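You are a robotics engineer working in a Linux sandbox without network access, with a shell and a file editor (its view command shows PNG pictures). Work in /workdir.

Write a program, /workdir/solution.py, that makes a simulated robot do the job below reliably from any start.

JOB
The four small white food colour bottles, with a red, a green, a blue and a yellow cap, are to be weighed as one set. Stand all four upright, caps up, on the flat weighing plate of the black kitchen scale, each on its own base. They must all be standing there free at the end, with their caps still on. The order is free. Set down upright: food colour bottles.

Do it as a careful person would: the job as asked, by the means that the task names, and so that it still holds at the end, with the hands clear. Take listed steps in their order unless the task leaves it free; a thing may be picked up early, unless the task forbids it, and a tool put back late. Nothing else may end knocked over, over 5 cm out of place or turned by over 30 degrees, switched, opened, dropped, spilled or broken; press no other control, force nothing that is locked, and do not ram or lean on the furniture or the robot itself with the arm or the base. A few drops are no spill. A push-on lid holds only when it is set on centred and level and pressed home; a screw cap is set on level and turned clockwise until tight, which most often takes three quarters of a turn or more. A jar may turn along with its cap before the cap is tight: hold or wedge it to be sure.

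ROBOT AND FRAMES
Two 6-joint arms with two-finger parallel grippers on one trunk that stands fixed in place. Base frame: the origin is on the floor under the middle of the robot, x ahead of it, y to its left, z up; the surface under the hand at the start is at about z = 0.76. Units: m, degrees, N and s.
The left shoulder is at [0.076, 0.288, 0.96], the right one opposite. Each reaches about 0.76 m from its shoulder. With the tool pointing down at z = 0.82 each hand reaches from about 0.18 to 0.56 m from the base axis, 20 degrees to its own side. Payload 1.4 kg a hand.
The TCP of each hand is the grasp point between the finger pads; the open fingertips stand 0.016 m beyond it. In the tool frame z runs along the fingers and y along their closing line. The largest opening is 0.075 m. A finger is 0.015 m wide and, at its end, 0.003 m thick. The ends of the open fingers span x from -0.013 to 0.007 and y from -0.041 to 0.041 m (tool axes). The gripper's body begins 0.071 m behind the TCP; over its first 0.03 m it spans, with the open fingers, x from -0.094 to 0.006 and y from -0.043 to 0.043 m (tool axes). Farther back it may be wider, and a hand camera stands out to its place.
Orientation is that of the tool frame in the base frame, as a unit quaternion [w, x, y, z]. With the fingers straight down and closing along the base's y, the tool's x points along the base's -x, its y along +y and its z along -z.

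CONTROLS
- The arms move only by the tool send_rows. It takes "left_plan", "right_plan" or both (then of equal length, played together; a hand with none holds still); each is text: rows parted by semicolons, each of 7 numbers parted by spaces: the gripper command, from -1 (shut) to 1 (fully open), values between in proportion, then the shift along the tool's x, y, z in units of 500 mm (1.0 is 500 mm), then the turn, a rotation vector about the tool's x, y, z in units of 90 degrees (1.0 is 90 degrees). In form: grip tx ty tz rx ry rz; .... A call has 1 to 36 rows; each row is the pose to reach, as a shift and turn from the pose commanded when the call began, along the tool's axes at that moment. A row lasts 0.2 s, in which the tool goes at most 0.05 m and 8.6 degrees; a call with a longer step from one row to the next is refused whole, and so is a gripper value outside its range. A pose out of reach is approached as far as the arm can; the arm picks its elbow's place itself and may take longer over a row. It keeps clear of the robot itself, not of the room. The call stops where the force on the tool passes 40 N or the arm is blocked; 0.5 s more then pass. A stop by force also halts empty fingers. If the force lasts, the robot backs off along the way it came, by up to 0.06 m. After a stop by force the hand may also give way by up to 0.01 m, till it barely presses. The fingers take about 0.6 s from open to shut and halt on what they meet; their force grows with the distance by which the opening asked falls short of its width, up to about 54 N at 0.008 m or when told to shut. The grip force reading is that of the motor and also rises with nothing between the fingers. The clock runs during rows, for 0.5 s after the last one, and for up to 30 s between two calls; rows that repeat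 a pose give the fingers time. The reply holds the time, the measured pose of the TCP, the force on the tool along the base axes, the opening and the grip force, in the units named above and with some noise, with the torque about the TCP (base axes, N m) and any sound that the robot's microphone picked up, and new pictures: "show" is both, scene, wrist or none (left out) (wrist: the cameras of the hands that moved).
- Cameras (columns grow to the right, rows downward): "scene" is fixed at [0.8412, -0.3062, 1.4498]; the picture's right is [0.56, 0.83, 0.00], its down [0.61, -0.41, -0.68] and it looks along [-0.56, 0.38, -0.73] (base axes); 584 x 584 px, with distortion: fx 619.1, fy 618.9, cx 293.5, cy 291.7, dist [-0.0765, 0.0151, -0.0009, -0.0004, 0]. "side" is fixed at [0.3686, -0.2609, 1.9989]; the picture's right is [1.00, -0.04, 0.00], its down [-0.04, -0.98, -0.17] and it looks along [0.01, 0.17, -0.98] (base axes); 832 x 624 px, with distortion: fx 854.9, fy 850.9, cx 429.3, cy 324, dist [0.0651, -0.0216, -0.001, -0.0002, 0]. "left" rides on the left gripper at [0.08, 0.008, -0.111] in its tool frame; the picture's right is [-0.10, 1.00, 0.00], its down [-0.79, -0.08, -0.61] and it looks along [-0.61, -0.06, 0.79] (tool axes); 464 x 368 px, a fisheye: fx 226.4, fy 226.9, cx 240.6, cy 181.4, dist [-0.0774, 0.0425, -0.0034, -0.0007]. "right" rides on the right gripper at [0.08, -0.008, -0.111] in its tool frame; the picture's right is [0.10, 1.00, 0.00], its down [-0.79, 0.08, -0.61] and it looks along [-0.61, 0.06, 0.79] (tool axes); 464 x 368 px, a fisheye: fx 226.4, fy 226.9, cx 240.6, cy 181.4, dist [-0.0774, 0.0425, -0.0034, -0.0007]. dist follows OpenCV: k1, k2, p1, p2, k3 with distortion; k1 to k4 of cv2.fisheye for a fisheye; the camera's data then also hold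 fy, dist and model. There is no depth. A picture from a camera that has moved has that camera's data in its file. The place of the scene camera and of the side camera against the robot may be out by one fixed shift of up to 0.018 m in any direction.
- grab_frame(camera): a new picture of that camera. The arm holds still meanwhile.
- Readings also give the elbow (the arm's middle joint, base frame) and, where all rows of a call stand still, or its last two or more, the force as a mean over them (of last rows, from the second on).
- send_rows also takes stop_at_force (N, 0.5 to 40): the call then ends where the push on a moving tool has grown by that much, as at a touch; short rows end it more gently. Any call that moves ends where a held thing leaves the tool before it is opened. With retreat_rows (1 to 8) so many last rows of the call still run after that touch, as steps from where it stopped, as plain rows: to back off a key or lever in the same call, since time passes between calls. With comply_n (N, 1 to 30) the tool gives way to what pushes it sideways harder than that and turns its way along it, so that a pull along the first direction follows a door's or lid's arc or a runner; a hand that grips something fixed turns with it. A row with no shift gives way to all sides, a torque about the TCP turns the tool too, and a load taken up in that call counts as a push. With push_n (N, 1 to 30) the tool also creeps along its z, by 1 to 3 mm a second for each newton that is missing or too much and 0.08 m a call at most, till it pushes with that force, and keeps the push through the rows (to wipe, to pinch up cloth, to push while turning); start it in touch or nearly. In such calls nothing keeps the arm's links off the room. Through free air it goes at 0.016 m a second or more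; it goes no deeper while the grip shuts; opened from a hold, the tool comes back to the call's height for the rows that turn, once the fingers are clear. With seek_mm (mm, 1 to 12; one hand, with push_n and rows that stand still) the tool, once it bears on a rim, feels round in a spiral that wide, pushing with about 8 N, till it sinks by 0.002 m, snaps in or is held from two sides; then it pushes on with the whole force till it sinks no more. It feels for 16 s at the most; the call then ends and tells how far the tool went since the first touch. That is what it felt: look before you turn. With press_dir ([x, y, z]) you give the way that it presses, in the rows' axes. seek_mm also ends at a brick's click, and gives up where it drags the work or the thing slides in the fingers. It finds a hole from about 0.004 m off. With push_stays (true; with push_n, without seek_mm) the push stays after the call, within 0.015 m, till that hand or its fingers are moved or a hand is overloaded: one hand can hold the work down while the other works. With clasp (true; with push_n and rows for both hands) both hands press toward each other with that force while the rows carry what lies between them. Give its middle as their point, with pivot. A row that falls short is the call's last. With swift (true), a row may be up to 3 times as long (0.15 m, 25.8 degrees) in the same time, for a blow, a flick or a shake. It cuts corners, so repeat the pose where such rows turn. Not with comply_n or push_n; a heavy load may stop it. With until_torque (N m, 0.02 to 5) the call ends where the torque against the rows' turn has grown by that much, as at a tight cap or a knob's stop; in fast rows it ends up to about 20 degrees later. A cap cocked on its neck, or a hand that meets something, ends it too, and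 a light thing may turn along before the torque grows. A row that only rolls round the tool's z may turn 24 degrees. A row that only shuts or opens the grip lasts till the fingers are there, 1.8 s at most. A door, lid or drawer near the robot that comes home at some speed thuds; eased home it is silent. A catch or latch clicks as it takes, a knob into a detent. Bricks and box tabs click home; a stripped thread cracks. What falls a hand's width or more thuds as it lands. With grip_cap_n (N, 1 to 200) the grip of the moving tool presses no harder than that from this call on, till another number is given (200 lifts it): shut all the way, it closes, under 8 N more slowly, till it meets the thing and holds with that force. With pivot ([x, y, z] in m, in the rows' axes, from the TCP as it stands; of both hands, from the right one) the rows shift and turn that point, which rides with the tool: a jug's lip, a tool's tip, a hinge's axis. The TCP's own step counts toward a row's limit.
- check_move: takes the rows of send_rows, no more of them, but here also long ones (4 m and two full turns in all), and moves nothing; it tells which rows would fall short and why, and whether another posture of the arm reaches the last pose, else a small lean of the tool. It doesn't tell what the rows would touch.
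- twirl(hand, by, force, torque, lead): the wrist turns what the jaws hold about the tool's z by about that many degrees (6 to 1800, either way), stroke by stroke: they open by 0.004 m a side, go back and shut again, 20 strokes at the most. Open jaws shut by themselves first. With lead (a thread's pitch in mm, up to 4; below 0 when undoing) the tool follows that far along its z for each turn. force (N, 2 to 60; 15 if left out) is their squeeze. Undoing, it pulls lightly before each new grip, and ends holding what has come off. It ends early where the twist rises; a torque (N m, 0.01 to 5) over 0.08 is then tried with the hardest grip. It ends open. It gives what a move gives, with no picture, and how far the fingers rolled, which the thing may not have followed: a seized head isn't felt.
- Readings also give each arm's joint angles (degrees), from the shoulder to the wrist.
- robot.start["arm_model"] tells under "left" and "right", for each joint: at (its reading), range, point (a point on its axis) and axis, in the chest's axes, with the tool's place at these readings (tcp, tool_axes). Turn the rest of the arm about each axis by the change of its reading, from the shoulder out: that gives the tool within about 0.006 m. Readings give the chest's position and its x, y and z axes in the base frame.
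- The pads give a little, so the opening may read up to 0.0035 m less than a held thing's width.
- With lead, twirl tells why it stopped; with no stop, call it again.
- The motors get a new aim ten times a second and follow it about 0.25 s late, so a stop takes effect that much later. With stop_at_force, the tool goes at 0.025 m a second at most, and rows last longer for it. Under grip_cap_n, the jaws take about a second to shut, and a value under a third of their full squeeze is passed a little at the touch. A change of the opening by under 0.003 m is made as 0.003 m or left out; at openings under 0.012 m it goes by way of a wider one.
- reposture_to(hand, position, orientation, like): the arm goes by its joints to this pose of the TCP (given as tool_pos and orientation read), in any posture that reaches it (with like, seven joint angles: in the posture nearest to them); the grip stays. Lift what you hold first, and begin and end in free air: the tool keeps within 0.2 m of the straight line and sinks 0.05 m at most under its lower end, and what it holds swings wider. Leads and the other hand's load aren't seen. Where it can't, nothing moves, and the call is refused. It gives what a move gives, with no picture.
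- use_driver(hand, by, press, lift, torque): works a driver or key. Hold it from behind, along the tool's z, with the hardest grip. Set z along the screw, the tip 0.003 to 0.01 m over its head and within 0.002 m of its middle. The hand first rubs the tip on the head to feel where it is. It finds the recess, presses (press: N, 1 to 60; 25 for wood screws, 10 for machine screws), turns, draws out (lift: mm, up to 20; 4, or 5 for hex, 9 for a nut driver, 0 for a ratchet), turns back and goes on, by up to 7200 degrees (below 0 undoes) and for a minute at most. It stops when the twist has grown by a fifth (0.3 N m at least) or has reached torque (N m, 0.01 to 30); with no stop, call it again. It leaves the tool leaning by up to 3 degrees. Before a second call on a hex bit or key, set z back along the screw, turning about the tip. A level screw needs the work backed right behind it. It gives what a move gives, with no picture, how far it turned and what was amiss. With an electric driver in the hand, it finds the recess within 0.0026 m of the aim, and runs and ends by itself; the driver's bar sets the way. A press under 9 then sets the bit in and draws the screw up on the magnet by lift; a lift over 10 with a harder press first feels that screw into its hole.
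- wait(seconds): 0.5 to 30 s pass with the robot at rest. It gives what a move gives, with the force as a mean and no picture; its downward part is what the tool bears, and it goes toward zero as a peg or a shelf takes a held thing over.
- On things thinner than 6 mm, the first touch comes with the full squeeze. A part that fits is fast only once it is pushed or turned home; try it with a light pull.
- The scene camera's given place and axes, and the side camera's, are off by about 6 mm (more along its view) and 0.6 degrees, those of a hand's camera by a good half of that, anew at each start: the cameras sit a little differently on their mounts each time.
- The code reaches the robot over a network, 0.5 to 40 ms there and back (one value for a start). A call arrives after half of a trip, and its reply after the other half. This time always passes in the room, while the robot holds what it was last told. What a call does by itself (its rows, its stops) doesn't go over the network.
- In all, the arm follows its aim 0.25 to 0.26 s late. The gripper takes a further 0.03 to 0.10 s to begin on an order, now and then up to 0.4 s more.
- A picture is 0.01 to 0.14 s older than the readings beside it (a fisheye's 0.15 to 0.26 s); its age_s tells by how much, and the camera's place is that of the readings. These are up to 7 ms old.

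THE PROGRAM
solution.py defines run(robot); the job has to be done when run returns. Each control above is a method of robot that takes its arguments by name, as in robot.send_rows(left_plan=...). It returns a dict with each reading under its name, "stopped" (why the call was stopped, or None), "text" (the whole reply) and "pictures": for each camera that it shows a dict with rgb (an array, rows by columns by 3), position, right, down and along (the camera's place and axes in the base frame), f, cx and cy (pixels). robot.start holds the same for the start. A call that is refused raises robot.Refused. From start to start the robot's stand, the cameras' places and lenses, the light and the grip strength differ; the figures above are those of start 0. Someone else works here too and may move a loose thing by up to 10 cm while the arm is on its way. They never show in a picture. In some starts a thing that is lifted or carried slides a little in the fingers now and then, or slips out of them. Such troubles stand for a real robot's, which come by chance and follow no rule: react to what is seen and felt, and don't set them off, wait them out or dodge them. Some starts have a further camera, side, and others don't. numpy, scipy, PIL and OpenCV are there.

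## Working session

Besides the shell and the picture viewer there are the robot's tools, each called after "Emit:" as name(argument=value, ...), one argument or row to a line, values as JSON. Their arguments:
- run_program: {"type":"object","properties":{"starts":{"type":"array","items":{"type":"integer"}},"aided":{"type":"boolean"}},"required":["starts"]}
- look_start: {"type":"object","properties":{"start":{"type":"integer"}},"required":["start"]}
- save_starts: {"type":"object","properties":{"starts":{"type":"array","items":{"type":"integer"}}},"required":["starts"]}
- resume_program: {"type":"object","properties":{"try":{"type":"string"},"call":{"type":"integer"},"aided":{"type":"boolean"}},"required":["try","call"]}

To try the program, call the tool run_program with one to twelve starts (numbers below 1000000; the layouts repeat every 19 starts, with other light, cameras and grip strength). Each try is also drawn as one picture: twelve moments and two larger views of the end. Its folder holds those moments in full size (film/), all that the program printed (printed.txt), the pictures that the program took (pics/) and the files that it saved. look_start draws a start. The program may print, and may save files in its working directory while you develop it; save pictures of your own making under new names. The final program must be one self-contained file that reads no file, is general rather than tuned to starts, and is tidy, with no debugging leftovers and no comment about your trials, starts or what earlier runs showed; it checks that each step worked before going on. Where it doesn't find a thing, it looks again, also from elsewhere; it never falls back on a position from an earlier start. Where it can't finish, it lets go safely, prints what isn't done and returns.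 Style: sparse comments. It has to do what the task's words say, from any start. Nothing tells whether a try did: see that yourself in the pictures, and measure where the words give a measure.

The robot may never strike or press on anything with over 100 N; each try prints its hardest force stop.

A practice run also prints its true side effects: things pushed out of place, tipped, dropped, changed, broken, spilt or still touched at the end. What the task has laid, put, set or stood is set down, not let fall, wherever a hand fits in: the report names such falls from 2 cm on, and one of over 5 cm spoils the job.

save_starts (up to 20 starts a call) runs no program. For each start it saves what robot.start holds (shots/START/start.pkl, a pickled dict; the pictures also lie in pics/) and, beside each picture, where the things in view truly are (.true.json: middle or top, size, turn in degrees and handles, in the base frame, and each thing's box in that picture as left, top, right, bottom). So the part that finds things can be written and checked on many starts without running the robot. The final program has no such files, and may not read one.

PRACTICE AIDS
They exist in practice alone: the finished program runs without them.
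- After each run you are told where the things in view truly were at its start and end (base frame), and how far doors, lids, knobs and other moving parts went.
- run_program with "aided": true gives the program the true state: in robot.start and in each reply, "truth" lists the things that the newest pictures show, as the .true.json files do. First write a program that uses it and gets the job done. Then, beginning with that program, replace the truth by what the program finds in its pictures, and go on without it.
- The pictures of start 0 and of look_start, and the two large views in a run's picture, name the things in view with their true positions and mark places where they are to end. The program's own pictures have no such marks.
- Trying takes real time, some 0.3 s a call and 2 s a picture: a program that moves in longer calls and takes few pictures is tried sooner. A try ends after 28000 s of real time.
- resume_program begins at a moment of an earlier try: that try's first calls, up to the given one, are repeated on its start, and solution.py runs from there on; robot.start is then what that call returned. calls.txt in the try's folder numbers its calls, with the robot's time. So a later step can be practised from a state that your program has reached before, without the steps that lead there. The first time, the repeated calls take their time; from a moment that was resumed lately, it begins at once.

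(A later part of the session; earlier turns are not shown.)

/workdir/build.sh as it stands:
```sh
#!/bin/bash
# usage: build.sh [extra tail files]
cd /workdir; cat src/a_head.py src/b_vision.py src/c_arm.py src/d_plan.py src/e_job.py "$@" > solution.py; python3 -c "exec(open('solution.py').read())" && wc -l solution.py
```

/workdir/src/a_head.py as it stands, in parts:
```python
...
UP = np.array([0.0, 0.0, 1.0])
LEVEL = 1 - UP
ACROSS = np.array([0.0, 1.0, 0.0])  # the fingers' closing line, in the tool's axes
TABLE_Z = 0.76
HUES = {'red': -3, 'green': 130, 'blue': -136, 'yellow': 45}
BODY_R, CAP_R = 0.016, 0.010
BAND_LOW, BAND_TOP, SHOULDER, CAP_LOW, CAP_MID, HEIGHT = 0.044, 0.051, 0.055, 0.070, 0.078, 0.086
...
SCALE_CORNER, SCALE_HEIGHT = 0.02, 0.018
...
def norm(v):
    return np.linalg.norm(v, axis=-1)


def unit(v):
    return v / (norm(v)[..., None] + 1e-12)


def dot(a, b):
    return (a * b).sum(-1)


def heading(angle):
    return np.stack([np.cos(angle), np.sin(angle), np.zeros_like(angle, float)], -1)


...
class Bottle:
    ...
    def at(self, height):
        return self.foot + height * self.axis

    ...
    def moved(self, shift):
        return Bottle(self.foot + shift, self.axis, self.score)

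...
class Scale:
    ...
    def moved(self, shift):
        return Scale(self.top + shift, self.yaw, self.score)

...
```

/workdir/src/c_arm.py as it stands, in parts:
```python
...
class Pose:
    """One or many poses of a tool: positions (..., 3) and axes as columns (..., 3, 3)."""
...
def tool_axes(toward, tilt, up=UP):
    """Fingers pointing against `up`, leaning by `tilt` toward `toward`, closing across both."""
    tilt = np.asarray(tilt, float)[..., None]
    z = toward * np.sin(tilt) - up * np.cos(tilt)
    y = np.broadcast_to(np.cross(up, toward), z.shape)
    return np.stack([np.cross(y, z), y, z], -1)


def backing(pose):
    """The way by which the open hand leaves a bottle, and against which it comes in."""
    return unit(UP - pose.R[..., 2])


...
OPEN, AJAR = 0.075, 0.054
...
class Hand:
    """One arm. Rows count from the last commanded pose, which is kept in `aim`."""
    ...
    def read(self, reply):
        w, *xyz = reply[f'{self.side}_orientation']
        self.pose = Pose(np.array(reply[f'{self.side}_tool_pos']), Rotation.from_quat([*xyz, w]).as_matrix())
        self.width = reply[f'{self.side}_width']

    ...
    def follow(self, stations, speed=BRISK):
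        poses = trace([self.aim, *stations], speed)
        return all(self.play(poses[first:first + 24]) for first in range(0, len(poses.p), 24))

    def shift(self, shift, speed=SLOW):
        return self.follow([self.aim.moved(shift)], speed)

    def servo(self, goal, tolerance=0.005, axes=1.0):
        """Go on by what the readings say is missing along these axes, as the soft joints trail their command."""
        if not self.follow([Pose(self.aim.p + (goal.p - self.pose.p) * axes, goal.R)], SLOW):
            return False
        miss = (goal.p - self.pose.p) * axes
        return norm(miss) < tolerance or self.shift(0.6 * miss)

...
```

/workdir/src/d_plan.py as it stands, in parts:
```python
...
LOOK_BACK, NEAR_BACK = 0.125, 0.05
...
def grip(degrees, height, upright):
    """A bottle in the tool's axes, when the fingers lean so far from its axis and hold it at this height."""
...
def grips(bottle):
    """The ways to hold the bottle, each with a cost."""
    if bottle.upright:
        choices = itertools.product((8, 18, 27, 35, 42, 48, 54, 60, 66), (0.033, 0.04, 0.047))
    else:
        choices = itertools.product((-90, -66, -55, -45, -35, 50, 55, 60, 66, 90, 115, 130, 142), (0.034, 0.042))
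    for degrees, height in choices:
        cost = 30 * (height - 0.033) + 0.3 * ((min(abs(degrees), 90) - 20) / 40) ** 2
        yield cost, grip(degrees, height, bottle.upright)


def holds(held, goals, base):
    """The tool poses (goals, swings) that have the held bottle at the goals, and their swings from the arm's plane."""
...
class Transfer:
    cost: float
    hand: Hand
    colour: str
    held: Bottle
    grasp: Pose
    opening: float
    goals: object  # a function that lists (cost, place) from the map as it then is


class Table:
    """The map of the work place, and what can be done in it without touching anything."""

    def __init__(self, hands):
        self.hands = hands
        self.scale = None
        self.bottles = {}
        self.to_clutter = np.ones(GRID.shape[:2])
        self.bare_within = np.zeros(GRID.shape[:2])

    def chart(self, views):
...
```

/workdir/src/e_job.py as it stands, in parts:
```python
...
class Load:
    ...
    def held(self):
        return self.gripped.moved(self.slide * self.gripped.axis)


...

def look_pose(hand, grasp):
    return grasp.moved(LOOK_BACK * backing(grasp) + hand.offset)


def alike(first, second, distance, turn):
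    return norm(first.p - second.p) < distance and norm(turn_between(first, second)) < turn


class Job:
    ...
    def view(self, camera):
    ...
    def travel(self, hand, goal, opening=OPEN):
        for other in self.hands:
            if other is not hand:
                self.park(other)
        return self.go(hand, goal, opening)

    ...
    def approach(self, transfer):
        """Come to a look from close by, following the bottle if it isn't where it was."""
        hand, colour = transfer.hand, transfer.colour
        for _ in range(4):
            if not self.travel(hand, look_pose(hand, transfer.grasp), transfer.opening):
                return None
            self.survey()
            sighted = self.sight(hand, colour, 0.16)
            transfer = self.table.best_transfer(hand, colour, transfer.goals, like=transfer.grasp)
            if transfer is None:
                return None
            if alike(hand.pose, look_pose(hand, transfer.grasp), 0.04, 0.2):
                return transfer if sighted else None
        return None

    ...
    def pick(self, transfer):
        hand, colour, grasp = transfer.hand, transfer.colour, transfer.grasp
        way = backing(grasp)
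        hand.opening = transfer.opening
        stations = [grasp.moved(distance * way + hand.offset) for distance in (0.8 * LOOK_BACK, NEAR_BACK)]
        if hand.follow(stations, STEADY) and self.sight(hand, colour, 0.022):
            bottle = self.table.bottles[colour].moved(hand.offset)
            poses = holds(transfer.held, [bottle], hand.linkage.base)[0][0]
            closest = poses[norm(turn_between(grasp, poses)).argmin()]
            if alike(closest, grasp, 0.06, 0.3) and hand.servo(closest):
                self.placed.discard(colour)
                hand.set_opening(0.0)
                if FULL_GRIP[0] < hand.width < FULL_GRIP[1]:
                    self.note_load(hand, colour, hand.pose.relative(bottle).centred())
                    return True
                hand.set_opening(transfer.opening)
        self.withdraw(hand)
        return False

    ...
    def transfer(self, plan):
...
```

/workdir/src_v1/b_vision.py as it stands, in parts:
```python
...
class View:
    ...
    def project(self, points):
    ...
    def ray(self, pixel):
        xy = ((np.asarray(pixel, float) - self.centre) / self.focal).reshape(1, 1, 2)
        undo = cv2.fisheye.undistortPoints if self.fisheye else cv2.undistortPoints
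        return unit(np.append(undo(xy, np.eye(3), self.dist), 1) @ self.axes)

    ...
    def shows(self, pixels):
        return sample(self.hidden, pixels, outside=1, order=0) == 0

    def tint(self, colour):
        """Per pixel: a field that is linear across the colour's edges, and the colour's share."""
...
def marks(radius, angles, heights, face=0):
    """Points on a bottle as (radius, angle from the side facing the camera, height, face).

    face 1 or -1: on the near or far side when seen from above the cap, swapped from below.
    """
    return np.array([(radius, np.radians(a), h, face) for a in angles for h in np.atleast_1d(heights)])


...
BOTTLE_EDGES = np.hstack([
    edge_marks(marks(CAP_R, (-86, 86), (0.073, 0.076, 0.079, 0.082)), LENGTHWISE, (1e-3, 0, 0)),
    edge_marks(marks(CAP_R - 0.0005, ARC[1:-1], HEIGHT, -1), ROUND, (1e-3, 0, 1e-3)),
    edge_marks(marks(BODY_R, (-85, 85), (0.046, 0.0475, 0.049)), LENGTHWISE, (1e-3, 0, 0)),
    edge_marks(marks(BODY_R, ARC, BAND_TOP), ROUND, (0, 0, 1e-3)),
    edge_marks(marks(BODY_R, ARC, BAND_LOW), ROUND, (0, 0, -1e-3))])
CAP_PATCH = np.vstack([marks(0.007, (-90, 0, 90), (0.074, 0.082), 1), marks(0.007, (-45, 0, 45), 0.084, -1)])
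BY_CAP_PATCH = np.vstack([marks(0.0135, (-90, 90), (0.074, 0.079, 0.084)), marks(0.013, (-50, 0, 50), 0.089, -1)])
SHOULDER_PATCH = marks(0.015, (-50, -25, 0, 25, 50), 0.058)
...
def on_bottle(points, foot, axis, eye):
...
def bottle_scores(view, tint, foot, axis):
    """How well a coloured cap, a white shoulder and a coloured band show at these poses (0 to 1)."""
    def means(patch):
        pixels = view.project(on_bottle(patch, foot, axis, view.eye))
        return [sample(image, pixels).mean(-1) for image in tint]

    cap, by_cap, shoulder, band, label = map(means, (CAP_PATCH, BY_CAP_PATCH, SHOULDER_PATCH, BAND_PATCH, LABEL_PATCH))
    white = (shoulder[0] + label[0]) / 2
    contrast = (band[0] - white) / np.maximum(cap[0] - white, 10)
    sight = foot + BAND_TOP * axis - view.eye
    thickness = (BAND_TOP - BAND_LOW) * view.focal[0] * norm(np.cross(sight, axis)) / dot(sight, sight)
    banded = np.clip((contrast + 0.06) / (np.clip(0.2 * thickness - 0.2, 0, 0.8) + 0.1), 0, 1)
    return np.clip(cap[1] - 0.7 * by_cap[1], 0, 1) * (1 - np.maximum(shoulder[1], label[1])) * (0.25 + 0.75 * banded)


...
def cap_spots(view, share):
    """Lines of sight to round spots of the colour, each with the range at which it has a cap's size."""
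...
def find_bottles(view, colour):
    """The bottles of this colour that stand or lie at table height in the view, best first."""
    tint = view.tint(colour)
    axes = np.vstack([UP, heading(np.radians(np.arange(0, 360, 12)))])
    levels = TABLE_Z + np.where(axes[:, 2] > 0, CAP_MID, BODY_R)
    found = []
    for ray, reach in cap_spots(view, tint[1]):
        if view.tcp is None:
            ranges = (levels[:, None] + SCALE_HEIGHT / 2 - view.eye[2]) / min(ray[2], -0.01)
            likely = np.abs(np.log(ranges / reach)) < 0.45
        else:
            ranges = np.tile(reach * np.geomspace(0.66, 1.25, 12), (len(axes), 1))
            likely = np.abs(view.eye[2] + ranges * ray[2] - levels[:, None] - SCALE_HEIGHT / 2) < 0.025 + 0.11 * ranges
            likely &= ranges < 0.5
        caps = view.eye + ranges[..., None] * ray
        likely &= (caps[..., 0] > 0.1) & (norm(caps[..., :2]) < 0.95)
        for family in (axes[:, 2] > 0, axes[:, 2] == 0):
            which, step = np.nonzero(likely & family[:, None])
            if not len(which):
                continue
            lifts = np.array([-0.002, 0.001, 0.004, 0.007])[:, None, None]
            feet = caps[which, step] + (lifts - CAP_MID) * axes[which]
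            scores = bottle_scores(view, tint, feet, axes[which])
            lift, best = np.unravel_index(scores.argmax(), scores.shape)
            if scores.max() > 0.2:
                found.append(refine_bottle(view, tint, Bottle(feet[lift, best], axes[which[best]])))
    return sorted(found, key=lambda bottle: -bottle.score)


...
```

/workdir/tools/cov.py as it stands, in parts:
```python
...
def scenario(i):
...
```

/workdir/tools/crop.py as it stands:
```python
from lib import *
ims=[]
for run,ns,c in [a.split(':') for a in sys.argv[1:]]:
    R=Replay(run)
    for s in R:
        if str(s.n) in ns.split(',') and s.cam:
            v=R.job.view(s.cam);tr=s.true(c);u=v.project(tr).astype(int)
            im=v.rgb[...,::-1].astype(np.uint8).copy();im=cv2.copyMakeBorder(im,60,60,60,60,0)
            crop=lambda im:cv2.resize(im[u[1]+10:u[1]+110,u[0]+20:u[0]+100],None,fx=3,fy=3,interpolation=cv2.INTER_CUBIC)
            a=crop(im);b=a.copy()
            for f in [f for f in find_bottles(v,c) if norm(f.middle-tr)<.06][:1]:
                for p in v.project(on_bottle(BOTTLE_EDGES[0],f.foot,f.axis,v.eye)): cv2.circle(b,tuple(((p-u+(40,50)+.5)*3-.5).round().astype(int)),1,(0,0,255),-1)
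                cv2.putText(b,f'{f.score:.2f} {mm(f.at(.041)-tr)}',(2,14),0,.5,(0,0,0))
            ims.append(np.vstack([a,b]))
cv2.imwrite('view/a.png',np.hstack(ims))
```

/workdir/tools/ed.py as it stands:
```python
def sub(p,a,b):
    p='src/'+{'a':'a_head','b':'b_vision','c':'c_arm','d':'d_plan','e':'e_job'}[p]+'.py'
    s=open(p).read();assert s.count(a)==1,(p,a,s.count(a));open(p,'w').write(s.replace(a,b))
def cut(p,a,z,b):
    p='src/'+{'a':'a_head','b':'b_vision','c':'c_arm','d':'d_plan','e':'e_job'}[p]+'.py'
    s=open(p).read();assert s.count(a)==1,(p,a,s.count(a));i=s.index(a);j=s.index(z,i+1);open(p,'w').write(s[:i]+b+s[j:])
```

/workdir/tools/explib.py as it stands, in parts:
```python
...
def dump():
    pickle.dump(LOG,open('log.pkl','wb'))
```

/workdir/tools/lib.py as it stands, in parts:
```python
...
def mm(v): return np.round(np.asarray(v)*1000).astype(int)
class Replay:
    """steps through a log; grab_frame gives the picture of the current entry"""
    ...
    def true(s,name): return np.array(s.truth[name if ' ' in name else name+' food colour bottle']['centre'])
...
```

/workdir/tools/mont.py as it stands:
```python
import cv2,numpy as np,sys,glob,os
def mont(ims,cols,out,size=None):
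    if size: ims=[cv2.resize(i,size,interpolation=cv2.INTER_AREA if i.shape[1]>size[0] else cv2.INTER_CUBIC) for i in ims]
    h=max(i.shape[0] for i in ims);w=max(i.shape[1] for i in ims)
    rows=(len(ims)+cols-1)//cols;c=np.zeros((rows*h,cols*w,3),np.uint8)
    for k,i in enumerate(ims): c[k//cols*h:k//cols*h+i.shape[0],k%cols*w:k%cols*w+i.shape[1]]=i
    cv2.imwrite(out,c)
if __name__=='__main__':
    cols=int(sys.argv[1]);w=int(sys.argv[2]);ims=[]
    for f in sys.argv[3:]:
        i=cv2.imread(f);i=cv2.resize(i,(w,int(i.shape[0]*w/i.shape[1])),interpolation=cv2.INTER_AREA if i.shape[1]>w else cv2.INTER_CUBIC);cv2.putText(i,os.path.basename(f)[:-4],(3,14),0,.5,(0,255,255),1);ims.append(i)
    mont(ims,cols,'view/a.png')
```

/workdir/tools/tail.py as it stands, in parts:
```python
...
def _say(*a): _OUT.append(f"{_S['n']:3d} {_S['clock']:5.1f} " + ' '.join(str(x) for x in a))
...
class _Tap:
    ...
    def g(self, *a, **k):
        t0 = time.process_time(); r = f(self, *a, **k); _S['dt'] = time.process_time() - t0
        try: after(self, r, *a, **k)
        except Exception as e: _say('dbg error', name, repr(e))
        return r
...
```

View /workdir/view/a.png

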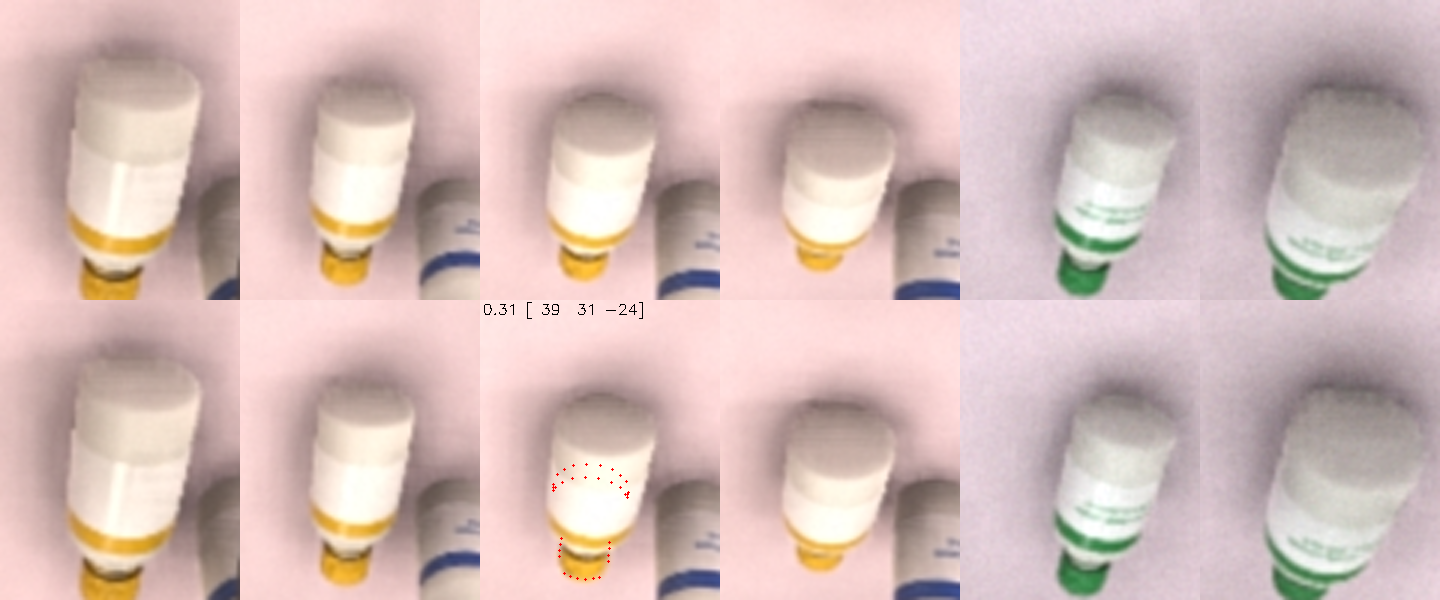

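```bash
cd /workdir && cat tools/data.py | head -30; cat > tools/tall.py <<'EOF'
"""detector statistics over logged pictures: true hits and false hits"""
import os
os.environ['OMP_NUM_THREADS']=os.environ['OPENBLAS_NUM_THREADS']='1'
from lib import *
import multiprocessing as mp
def one(run):
    R=Replay(run);out=[]
    for s in R:
        if s.cam and s.name=='grab_frame':
            hand=next((h for h in R.job.hands if h.side==s.cam),None)
            if any(h.width<.045 for h in R.job.hands): continue
            v=R.job.view(s.cam)
            for c in HUES:
                T=s.truth.get(c+' food colour bottle')
                if T is None: continue
                tr=np.array(T['centre']);lying=T.get('tilt',0)>60
                if not lying and s.n%3: continue
                u=v.project(tr[None]);vis=bool(v.shows(u)[0]) and (hand is None or norm(tr-v.eye)<.33)
                F=find_bottles(v,c);hit=[f for f in F if norm(f.at(.041)-tr)<.035 and f.upright!=lying];false=[f for f in F if not any(f is h for h in hit)]
                out.append((run,s.n,s.cam,c,lying,vis,hit[0].score if hit else 0,mm(hit[0].at(.041)-tr) if hit else None,false[0].score if false else 0,mm(false[0].middle-tr) if false else None))
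    return out
if __name__=='__main__':
    runs=sorted(os.path.basename(d) for p in sys.argv[2:] for d in glob.glob(f'runs/{p}*'))
    t0=time.time()
    with mp.Pool(2) as p: res=sum(p.map(one,runs,1),[])
    pickle.dump(res,open(f'/tmp/tall_{sys.argv[1]}.pkl','wb'))
    for lying in (False,True):
        for fixed in (True,False):
            r=[x for x in res if x[4]==lying and (x[2] in('scene','side'))==fixed];v=[x for x in r if x[5]]
            print('lying' if lying else 'upright','fixed' if fixed else 'hand',len(v),'found',sum(x[6]>.55 for x in v),'mean',np.mean([x[6] for x in v]).round(3),'| false>.55',sum(x[8]>.55 for x in r),'>.7',sum(x[8]>.7 for x in r),'beats true',sum(x[8]>max(.55,x[6]) for x in r),'of',len(r))
    print(round(time.time()-t0),'s')
EOF
python3 tools/tall.py old 014 013 010
```

```text
import pickle,json,glob,os,numpy as np
def starts(ids=None):
    for s in (ids or sorted(int(x) for x in os.listdir('shots'))):
        st=pickle.load(open(f'shots/{s}/start.pkl','rb'));th={}
        for f in glob.glob(f'shots/{s}/pics/*.true.json'):
            for t in json.load(open(f))['things']:
                if t['name']!='lid': th[t['name']]=t
        for cam,pic in st['pictures'].items():
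            vis={t['name']:t.get('box') for t in json.load(open(f'shots/{s}/pics/000_{cam}.true.json'))['things']}
            yield s,cam,pic,st,th,vis
upright fixed 373 found 373 mean 0.95 | false>.55 7 >.7 1 beats true 0 of 416
upright hand 103 found 97 mean 0.847 | false>.55 39 >.7 9 beats true 12 of 352
lying fixed 175 found 163 mean 0.896 | false>.55 17 >.7 0 beats true 0 of 207
lying hand 97 found 33 mean 0.344 | false>.55 18 >.7 5 beats true 15 of 204
57 s
```

```bash
cd /workdir && cat > /tmp/e3.py <<'EOF'
exec(open('tools/ed.py').read())
sub('b','''BY_CAP_PATCH =''','''CAP_SIDE_PATCH = marks(CAP_R, (-30, 0, 30), (0.076, 0.082))
BY_CAP_PATCH =''')
sub('b','''    white = (shoulder[0] + label[0]) / 2
    contrast = (band[0] - white) / np.maximum(cap[0] - white, 10)
    sight = foot + BAND_TOP * axis - view.eye
''','''    # From the foot end only the cap's side shows, and the body covers the shoulder.
    sight = foot + BAND_TOP * axis - view.eye
    cap = np.where(dot(unit(sight), axis) > 0.2, means(CAP_SIDE_PATCH), cap)
    shoulder = np.where(dot(unit(sight), axis) > 0.8, label, shoulder)
    white = (shoulder[0] + label[0]) / 2
    contrast = (band[0] - white) / np.maximum(cap[0] - white, 10)
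''')
cut('b','    for ray, reach in cap_spots(view, tint[1]):','        caps = view.eye','''    for ray, reach in cap_spots(view, tint[1]):
        away = np.clip(axes @ ray, 0, 0.9)[:, None]
        reach = reach * (1 - 0.6 * away)
        if view.tcp is None:
            ranges = (levels[:, None] + SCALE_HEIGHT / 2 - view.eye[2]) / min(ray[2], -0.01)
            likely = np.abs(np.log(ranges / reach)) < 0.45 + 0.3 * away
        else:
            ranges = reach * np.geomspace(0.66, 1.25 + 0.4 * away[:, 0], 12, axis=1)
            likely = np.abs(view.eye[2] + ranges * ray[2] - levels[:, None] - SCALE_HEIGHT / 2) < 0.025 + 0.11 * ranges
            likely &= ranges < 0.5
''')
sub('b','''        caps = view.eye + ranges[..., None] * ray
''','''        caps = view.eye + ranges[..., None] * ray - (CAP_R * np.tan(np.arcsin(away)) * axes)[:, None]
''')
EOF
python3 /tmp/e3.py && python3 tools/tall.py new 014 013 010 && python3 tools/crop.py 014_start10:14,16,24,28:yellow 014_start8:17,23:green
```

```text
upright fixed 373 found 373 mean 0.95 | false>.55 12 >.7 2 beats true 3 of 416
upright hand 103 found 97 mean 0.847 | false>.55 82 >.7 30 beats true 35 of 352
lying fixed 175 found 175 mean 0.966 | false>.55 17 >.7 0 beats true 0 of 207
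lying hand 97 found 84 mean 0.838 | false>.55 84 >.7 54 beats true 58 of 204
72 s
```

View /workdir/view/a.png

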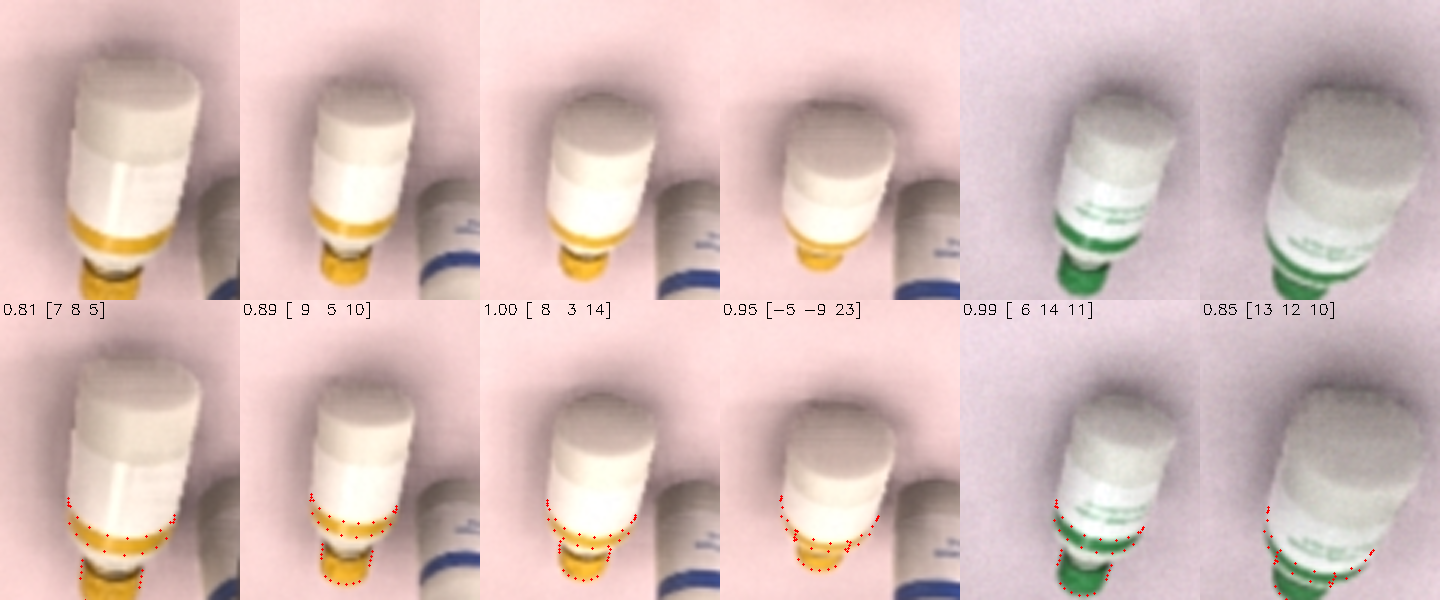

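```bash
cd /workdir && cat > tools/tfalse.py <<'EOF'
from lib import *
res=pickle.load(open(f'/tmp/tall_{sys.argv[1]}.pkl','rb'));bad=[x for x in res if x[8]>max(float(sys.argv[2]),x[6]-.1)]
rng=np.random.default_rng(1);bad=[bad[i] for i in sorted(rng.permutation(len(bad))[:24])];ims=[];cache={}
for x in bad:
    R=Replay(x[0])
    for s in R:
        if s.n==x[1] and s.cam:
            v=R.job.view(s.cam);tr=s.true(x[3]);f=[f for f in find_bottles(v,x[3]) if abs(f.score-x[8])<1e-6][0]
            u=v.project(f.at(.06)).astype(int).clip(0,np.array(v.hidden.shape[::-1]))
            im=cv2.copyMakeBorder(v.rgb[...,::-1].astype(np.uint8),40,40,40,40,0);b=cv2.resize(im[u[1]+10:u[1]+70,u[0]+10:u[0]+70],None,fx=3,fy=3)
            for p in v.project(on_bottle(BOTTLE_EDGES[0],f.foot,f.axis,v.eye)): cv2.circle(b,tuple(((p-u+30+.5)*3-.5).round().astype(int)),1,(255,0,255),-1)
            sg=f.at(BAND_TOP)-v.eye
            cv2.putText(b,f'{x[3][0]}{f.score:.2f} r{mm(norm(sg))} a{dot(unit(sg),f.axis):.2f}',(2,14),0,.5,(0,0,0));cv2.putText(b,f'z{mm(f.lowest-.76)} d{mm(norm(f.middle-tr))} t{x[6]:.2f}',(2,174),0,.5,(0,0,0));ims.append(b);break
ims+=[ims[0]*0]*(-len(ims)%8)
cv2.imwrite('view/a.png',np.vstack([np.hstack(ims[i:i+8]) for i in range(0,len(ims),8)]))
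EOF
python3 tools/tfalse.py new 0.65
```

```text
(no output)
```

View /workdir/view/a.png

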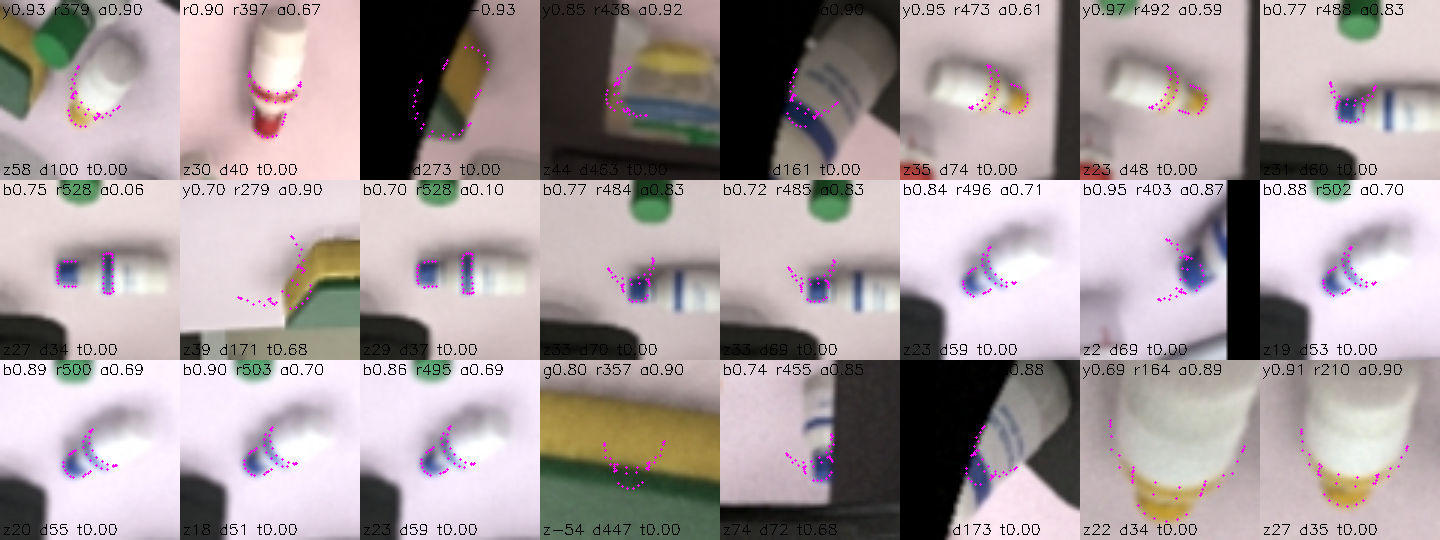

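```bash
cd /workdir && cat > /tmp/e4.py <<'EOF'
exec(open('tools/ed.py').read())
sub('b','''    shoulder = np.where(dot(unit(sight), axis) > 0.8, label, shoulder)
''','')
sub('b','''only the cap's side shows, and the body covers the shoulder.''','''only the cap's side shows.''')
EOF
python3 /tmp/e4.py && sed -i 's/norm(f.at(.041)-tr)<.035 and/norm(f.at(.041)-tr)<max(.035,.15*norm(tr-v.eye)*(hand is not None)) and/' tools/tall.py && python3 tools/tall.py new 014 013 010 && python3 - <<'EOF'
import pickle
for x in pickle.load(open('/tmp/tall_new.pkl','rb')):
    if x[4] and x[2] in('left','right') and x[5] and (x[0][:3]=='014' or x[6]<.7 ): print(x[:4],round(x[6],2),x[7],round(x[8],2))
EOF
python3 tools/tfalse.py new 0.6
```

```text
upright fixed 373 found 373 mean 0.95 | false>.55 8 >.7 1 beats true 1 of 416
upright hand 103 found 97 mean 0.847 | false>.55 42 >.7 8 beats true 13 of 352
lying fixed 175 found 175 mean 0.966 | false>.55 17 >.7 0 beats true 0 of 207
lying hand 97 found 46 mean 0.489 | false>.55 18 >.7 4 beats true 14 of 204
70 s
('010_start0', 17, 'right', 'yellow') 0 None 0.72
('010_start0', 19, 'right', 'yellow') 0 None 0.62
('010_start4', 51, 'right', 'yellow') 0.45 [6 4 0] 0.44
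('013_start11', 32, 'right', 'blue') 0 None 0.58
('013_start11', 34, 'right', 'blue') 0 None 0.44
('013_start11', 130, 'left', 'blue') 0 None 0.33
('013_start11', 138, 'left', 'blue') 0 None 0.31
('013_start11', 146, 'left', 'blue') 0 None 0.33
('013_start11', 154, 'left', 'blue') 0 None 0.34
('013_start11', 162, 'left', 'blue') 0 None 0.33
('013_start11', 170, 'left', 'blue') 0 None 0.34
('013_start11', 178, 'left', 'blue') 0 None 0.32
('013_start11', 186, 'left', 'blue') 0 None 0.33
('013_start11', 194, 'left', 'blue') 0.45 [-9  6  4] 0.34
('013_start11', 202, 'left', 'blue') 0 None 0.32
('013_start11', 210, 'left', 'blue') 0 None 0.33
('013_start11', 218, 'left', 'blue') 0 None 0.37
('013_start11', 226, 'left', 'blue') 0 None 0.34
('013_start11', 234, 'left', 'blue') 0 None 0.32
('013_start11', 242, 'left', 'blue') 0 None 0.32
('013_start3', 17, 'left', 'blue') 0 None 0.57
('013_start3', 24, 'right', 'blue') 0 None 0.11
('013_start3', 26, 'right', 'blue') 0 None 0
('013_start3', 57, 'left', 'blue') 0 None 0.39
('013_start3', 97, 'right', 'blue') 0 None 0.46
('013_start3', 166, 'left', 'blue') 0.52 [-9  5  5] 0.64
('013_start3', 175, 'left', 'blue') 0.56 [ 9  2 -5] 0.35
('013_start3', 184, 'left', 'blue') 0 None 0.5
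('013_start3', 193, 'left', 'blue') 0 None 0.37
('013_start3', 202, 'left', 'blue') 0 None 0.38
('013_start3', 211, 'left', 'blue') 0.51 [ 4  2 -2] 0.28
('013_start3', 220, 'left', 'blue') 0.57 [-6  4  4] 0.39
('013_start3', 229, 'left', 'blue') 0.54 [ 7  1 -4] 0.37
('013_start3', 238, 'left', 'blue') 0.51 [-15   6   9] 0.52
('013_start3', 247, 'left', 'blue') 0 None 0.59
('013_start3', 256, 'left', 'blue') 0 None 0.54
('013_start3', 265, 'left', 'blue') 0 None 0.58
('013_start3', 274, 'left', 'blue') 0.5 [-8  5  6] 0.37
('013_start3', 283, 'left', 'blue') 0 None 0.47
('013_start6', 15, 'right', 'blue') 0 None 0.46
('013_start6', 17, 'right', 'blue') 0 None 0.33
('014_start10', 14, 'right', 'yellow') 0.81 [7 8 5] 0.53
('014_start10', 16, 'right', 'yellow') 0.89 [ 9  5 10] 0.38
('014_start10', 18, 'right', 'yellow') 0.48 [7 7 6] 0.5
('014_start10', 20, 'right', 'yellow') 0.66 [10  7 10] 0.37
('014_start10', 22, 'right', 'yellow') 0 None 0.69
('014_start10', 24, 'right', 'yellow') 0 None 0.38
('014_start10', 26, 'right', 'yellow') 0 None 0.52
('014_start10', 28, 'right', 'yellow') 0.27 [-14 -17  28] 0.33
('014_start10', 30, 'right', 'yellow') 0 None 0.27
('014_start5', 14, 'right', 'yellow') 0.78 [-1  9 14] 0.36
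('014_start5', 16, 'right', 'yellow') 0 None 0.64
('014_start5', 18, 'right', 'yellow') 0.53 [-9 -1 22] 0.29
('014_start5', 20, 'right', 'yellow') 0 None 0.53
('014_start5', 22, 'right', 'yellow') 0 None 0.47
('014_start5', 24, 'right', 'yellow') 0 None 0.35
('014_start8', 15, 'right', 'green') 0.84 [10 13  9] 0.43
('014_start8', 17, 'right', 'green') 0.99 [ 6 14 11] 0.37
('014_start8', 19, 'right', 'green') 0.7 [17 15  1] 0.42
('014_start8', 21, 'right', 'green') 0.89 [10 18 10] 0.57
('014_start8', 23, 'right', 'green') 0.55 [13 12 10] 0.13
('014_start8', 25, 'right', 'green') 0.68 [ 7 17 14] 0
```

View /workdir/view/a.png

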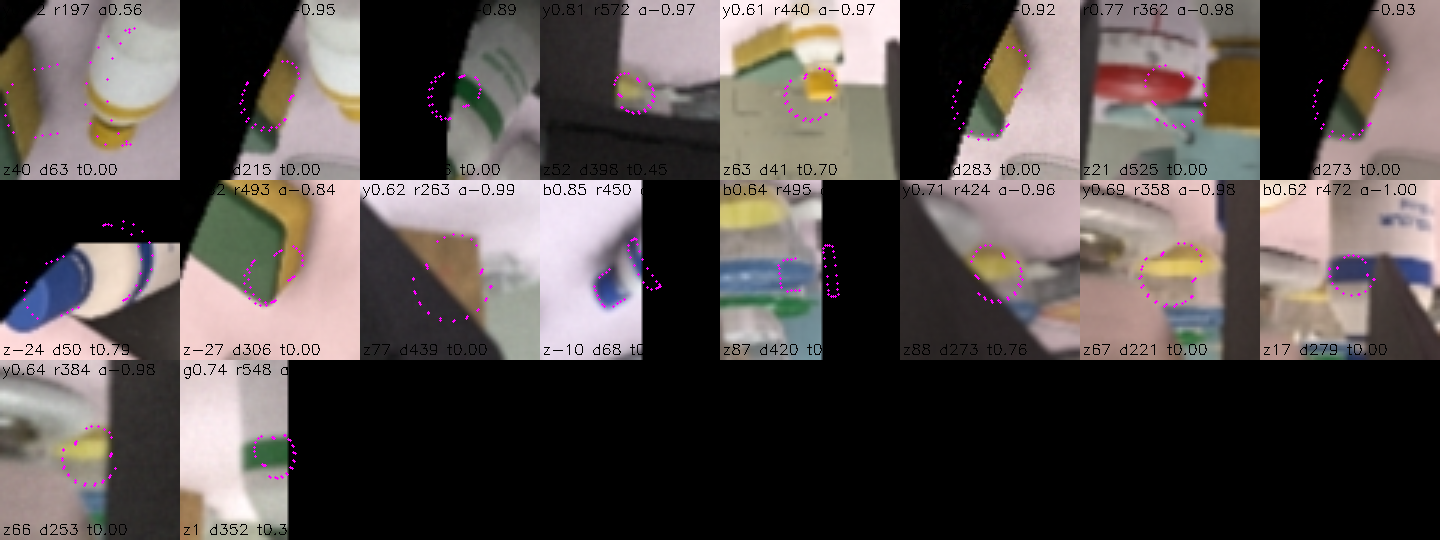

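```bash
cd /workdir && cat > /tmp/e5.py <<'EOF'
exec(open('tools/ed.py').read())
cut('b',"    # From the foot end only","    banded =",'''    sight = foot + BAND_TOP * axis - view.eye
    thickness = (BAND_TOP - BAND_LOW) * view.focal[0] * norm(np.cross(sight, axis)) / dot(sight, sight)
    # From the foot end only the cap's side shows and the body covers the shoulder, so the band has to be plain.
    away = dot(unit(sight), axis)
    cap = np.where(away > 0.2, means(CAP_SIDE_PATCH), cap)
    shoulder = np.where((away > 0.7) & (thickness > 2.6), label, shoulder)
    white = (shoulder[0] + label[0]) / 2
    contrast = (band[0] - white) / np.maximum(cap[0] - white, 10)
''')
EOF
python3 /tmp/e5.py && python3 tools/tall.py new 014 013 010 && python3 - <<'EOF'
import pickle
for x in pickle.load(open('/tmp/tall_new.pkl','rb')):
    if x[4] and x[2] in('left','right') and x[5] and (x[0][:3]=='014' or x[6]<.7 or x[2]=='left'): print(x[:4],round(x[6],2),x[7],round(x[8],2))
EOF
```

```text
upright fixed 373 found 373 mean 0.95 | false>.55 25 >.7 2 beats true 2 of 416
upright hand 103 found 97 mean 0.847 | false>.55 62 >.7 17 beats true 19 of 352
lying fixed 175 found 175 mean 0.976 | false>.55 17 >.7 0 beats true 0 of 207
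lying hand 97 found 84 mean 0.849 | false>.55 34 >.7 9 beats true 13 of 204
60 s
('010_start0', 17, 'right', 'yellow') 0 None 0.72
('010_start10', 17, 'left', 'red') 1.0 [-7  2  3] 0.33
('010_start10', 27, 'left', 'red') 1.0 [-7  2  3] 0.27
('010_start10', 37, 'left', 'red') 1.0 [-7  2  3] 0.28
('010_start10', 47, 'left', 'red') 1.0 [-7  2  3] 0.3
('010_start10', 57, 'left', 'red') 1.0 [-7  2  3] 0.28
('010_start10', 67, 'left', 'red') 1.0 [-7  2  3] 0.31
('010_start10', 77, 'left', 'red') 1.0 [-6  2  4] 0.27
('010_start10', 87, 'left', 'red') 1.0 [-7  2  3] 0.31
('010_start10', 97, 'left', 'red') 1.0 [-7  2  3] 0.29
('010_start10', 99, 'left', 'red') 1.0 [-6  2  2] 0.29
('010_start10', 130, 'left', 'red') 1.0 [-7  3  3] 0.31
('010_start10', 132, 'left', 'red') 1.0 [-6  3  2] 0.18
('010_start10', 163, 'left', 'red') 1.0 [-7  3  3] 0.3
('010_start10', 165, 'left', 'red') 1.0 [-6  3  2] 0.17
('010_start16', 18, 'left', 'green') 0.99 [ 1 -5 -2] 0.27
('010_start16', 20, 'left', 'green') 0.76 [ 1 -6 -3] 0.11
('010_start4', 51, 'right', 'yellow') 0.45 [6 4 0] 0.64
('013_start10', 17, 'left', 'red') 1.0 [-6  2  1] 0.29
('013_start10', 19, 'left', 'red') 1.0 [-4  1  1] 0.24
('013_start10', 48, 'left', 'red') 1.0 [ 1 -3  0] 0.64
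('013_start10', 50, 'left', 'red') 1.0 [ 1 -2 -1] 0.54
('013_start11', 16, 'left', 'blue') 1.0 [-7  2  3] 0.37
('013_start11', 24, 'left', 'blue') 1.0 [-6  1  2] 0.48
('013_start11', 32, 'right', 'blue') 0 None 0.58
('013_start11', 34, 'right', 'blue') 0.25 [-3 28 -7] 0.5
('013_start11', 130, 'left', 'blue') 0.99 [-8  4  3] 0
('013_start11', 138, 'left', 'blue') 1.0 [-7  1  1] 0
('013_start11', 146, 'left', 'blue') 1.0 [-7  2  2] 0
('013_start11', 154, 'left', 'blue') 0.96 [-10   8   5] 0
('013_start11', 162, 'left', 'blue') 1.0 [-7  2  1] 0
('013_start11', 170, 'left', 'blue') 0.98 [-6  1  1] 0
('013_start11', 178, 'left', 'blue') 1.0 [-6  0  1] 0
('013_start11', 186, 'left', 'blue') 0.97 [-7  2  2] 0
('013_start11', 194, 'left', 'blue') 0.98 [-7  4  2] 0
('013_start11', 202, 'left', 'blue') 0.99 [-8  4  3] 0
('013_start11', 210, 'left', 'blue') 0.99 [-9  4  3] 0
('013_start11', 218, 'left', 'blue') 0.97 [-9  6  4] 0
('013_start11', 226, 'left', 'blue') 0.98 [-9  5  4] 0
('013_start11', 234, 'left', 'blue') 0.99 [-9  5  4] 0
('013_start11', 242, 'left', 'blue') 0.97 [-8  4  3] 0
('013_start3', 17, 'left', 'blue') 0.99 [-2  3  2] 0.57
('013_start3', 24, 'right', 'blue') 0 None 0.19
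('013_start3', 26, 'right', 'blue') 0 None 0
('013_start3', 57, 'left', 'blue') 0.99 [-7  4  4] 0.39
('013_start3', 97, 'right', 'blue') 0 None 0.42
('013_start3', 166, 'left', 'blue') 0.99 [-9  5  5] 0.64
('013_start3', 175, 'left', 'blue') 0.99 [ 4  2 -2] 0.35
('013_start3', 184, 'left', 'blue') 1.0 [-8  5  5] 0.5
('013_start3', 193, 'left', 'blue') 0.99 [-8  5  4] 0.37
('013_start3', 202, 'left', 'blue') 0.99 [-9  5  5] 0.38
('013_start3', 211, 'left', 'blue') 0.99 [-7  4  4] 0.28
('013_start3', 220, 'left', 'blue') 0.99 [-6  4  4] 0.39
('013_start3', 229, 'left', 'blue') 1.0 [-1  3  1] 0.18
('013_start3', 238, 'left', 'blue') 0.99 [-15   6   9] 0.52
('013_start3', 247, 'left', 'blue') 0.99 [-9  5  5] 0.59
('013_start3', 256, 'left', 'blue') 1.0 [-6  4  4] 0.54
('013_start3', 265, 'left', 'blue') 0.99 [-1  3  1] 0.58
('013_start3', 274, 'left', 'blue') 0.99 [-8  5  6] 0.37
('013_start3', 283, 'left', 'blue') 1.0 [-7  5  5] 0.47
('013_start6', 15, 'right', 'blue') 0 None 0.46
('013_start6', 17, 'right', 'blue') 0 None 0.46
('013_start8', 29, 'left', 'green') 0.98 [ -1 -16  14] 0.42
('013_start8', 31, 'left', 'green') 0.86 [ -1 -14  12] 0
('013_start8', 44, 'left', 'green') 1.0 [ -2 -17  15] 0.22
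('013_start8', 46, 'left', 'green') 0.9 [ -2 -14  11] 0.44
('014_start10', 14, 'right', 'yellow') 0.82 [ 9 10  3] 0.53
('014_start10', 16, 'right', 'yellow') 0.89 [ 9  5 10] 0.38
('014_start10', 18, 'right', 'yellow') 0.97 [7 7 6] 0.5
('014_start10', 20, 'right', 'yellow') 1.0 [10  6 10] 0.55
('014_start10', 22, 'right', 'yellow') 0.98 [6 7 8] 0.69
('014_start10', 24, 'right', 'yellow') 1.0 [ 8  3 14] 0.47
('014_start10', 26, 'right', 'yellow') 0.78 [-10  -9  18] 0.52
('014_start10', 28, 'right', 'yellow') 0.92 [-14 -17  27] 0.91
('014_start10', 30, 'right', 'yellow') 0 None 0.27
('014_start5', 14, 'right', 'yellow') 0.98 [-1  9 14] 0.49
('014_start5', 16, 'right', 'yellow') 0.86 [-6  5 13] 0.64
('014_start5', 18, 'right', 'yellow') 0.97 [-9 -1 22] 0.53
('014_start5', 20, 'right', 'yellow') 0 None 0.69
('014_start5', 22, 'right', 'yellow') 0 None 0.91
('014_start5', 24, 'right', 'yellow') 0 None 0.35
('014_start8', 15, 'right', 'green') 0.94 [10 13  9] 0.43
('014_start8', 17, 'right', 'green') 0.99 [ 6 14 11] 0.37
('014_start8', 19, 'right', 'green') 0.96 [17 15  1] 0.42
('014_start8', 21, 'right', 'green') 0.96 [ 9 17 11] 0.57
('014_start8', 23, 'right', 'green') 0.85 [13 12 10] 0.14
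('014_start8', 25, 'right', 'green') 0.93 [ 6 16 14] 0
```

```bash
cd /workdir && cat > /tmp/e6.py <<'EOF'
exec(open('tools/ed.py').read())
sub('d','''    goals: object  # a function that lists (cost, place) from the map as it then is
''','''    goals: object  # a function that lists (cost, place) from the map as it then is

    @property
    def from_foot(self):
        """Whether the hand comes in from the foot end, where the body hides the cap from its camera."""
        return self.held.axis[2] > 0.5

    @property
    def look_pose(self):
        steeper = Rotation.from_rotvec(0.25 * self.from_foot * ACROSS).as_matrix()
        pose = Pose(self.grasp.p + self.hand.offset, self.grasp.R @ steeper)
        return pose.moved(LOOK_BACK * backing(pose))
''')
cut('e','def look_pose(','def alike(','')
sub('e','self.travel(hand, look_pose(hand, transfer.grasp), transfer.opening)','self.travel(hand, transfer.look_pose, transfer.opening)')
sub('e','alike(hand.pose, look_pose(hand, transfer.grasp), 0.04, 0.2)','alike(hand.pose, transfer.look_pose, 0.04, 0.2)')
sub('e','and self.sight(hand, colour, 0.022):','and (transfer.from_foot or self.sight(hand, colour, 0.022)):')
sub('d','115, 130, 142)','115, 130, 140)')
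EOF
python3 /tmp/e6.py && python3 - <<'EOF'
import sys;sys.path.insert(0,'tools')
from cov import *
j,c,rng=scenario(0);h=j.main
b=Bottle(np.array([.55,-.288,.776]),heading(np.array(0.)));held=grip(130,.034,False);g=holds(held,[b],h.linkage.base)[0][0,0]
print(g.R[:,2]*100,Transfer(0,h,'red',held,g,OPEN,None).look_pose.R[:,2]*100)
EOF
cat > tools/pre_out.py <<'EOF'


def prelude(tap):
    T = {t['name'].split()[0]: np.array(t['centre']) for t in tap.start['truth'] if 'bottle' in t['name']}
    rng = np.random.default_rng(int(abs(tap.start['right_contact_force'][0] * 1000 + tap.start['right_tool_pos'][0] * 1e4)))
    colour = rng.choice(['green', 'blue', 'yellow', 'yellow', 'red']); ang = np.radians(rng.uniform(-30, 60))
    hand = Hand(tap, 'right'); home = hand.aim
    left = Hand(tap, 'left'); left.follow([left.rest])
    d = heading(ang); p = T[colour] * LEVEL
    out = unit((p - hand.linkage.base) * LEVEL); r = norm((p - hand.linkage.base) * LEVEL)
    R = tool_axes(out, np.clip((r - 0.35) * 3.5, 0.2, 0.9))
    tip = R @ np.array([-0.003, 0, 0.012])
    a = Pose(p - 0.045 * d + (TABLE_Z + 0.072) * UP - tip, R)
    hand.opening = 0.0
    hand.follow([Pose(a.p * LEVEL + 0.93 * UP, R), a.moved(0.02 * UP)]); hand.servo(a)
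    hand.shift(0.072 * d); hand.shift(0.08 * UP)
    _say('PRELUDE knocked', colour, round(np.degrees(ang)))
    hand.opening = OPEN
    hand.follow([home]); r = tap.wait(seconds=2)
    tap.start = {**tap.start, **{k: v for k, v in r.items() if k not in ('pictures', 'truth')}}
EOF
./build.sh tools/tail.py tools/pre_out.py
```

```text
[ 64.3   0.  -76.6] [ 43.3   0.  -90.1]
1503 solution.py
```

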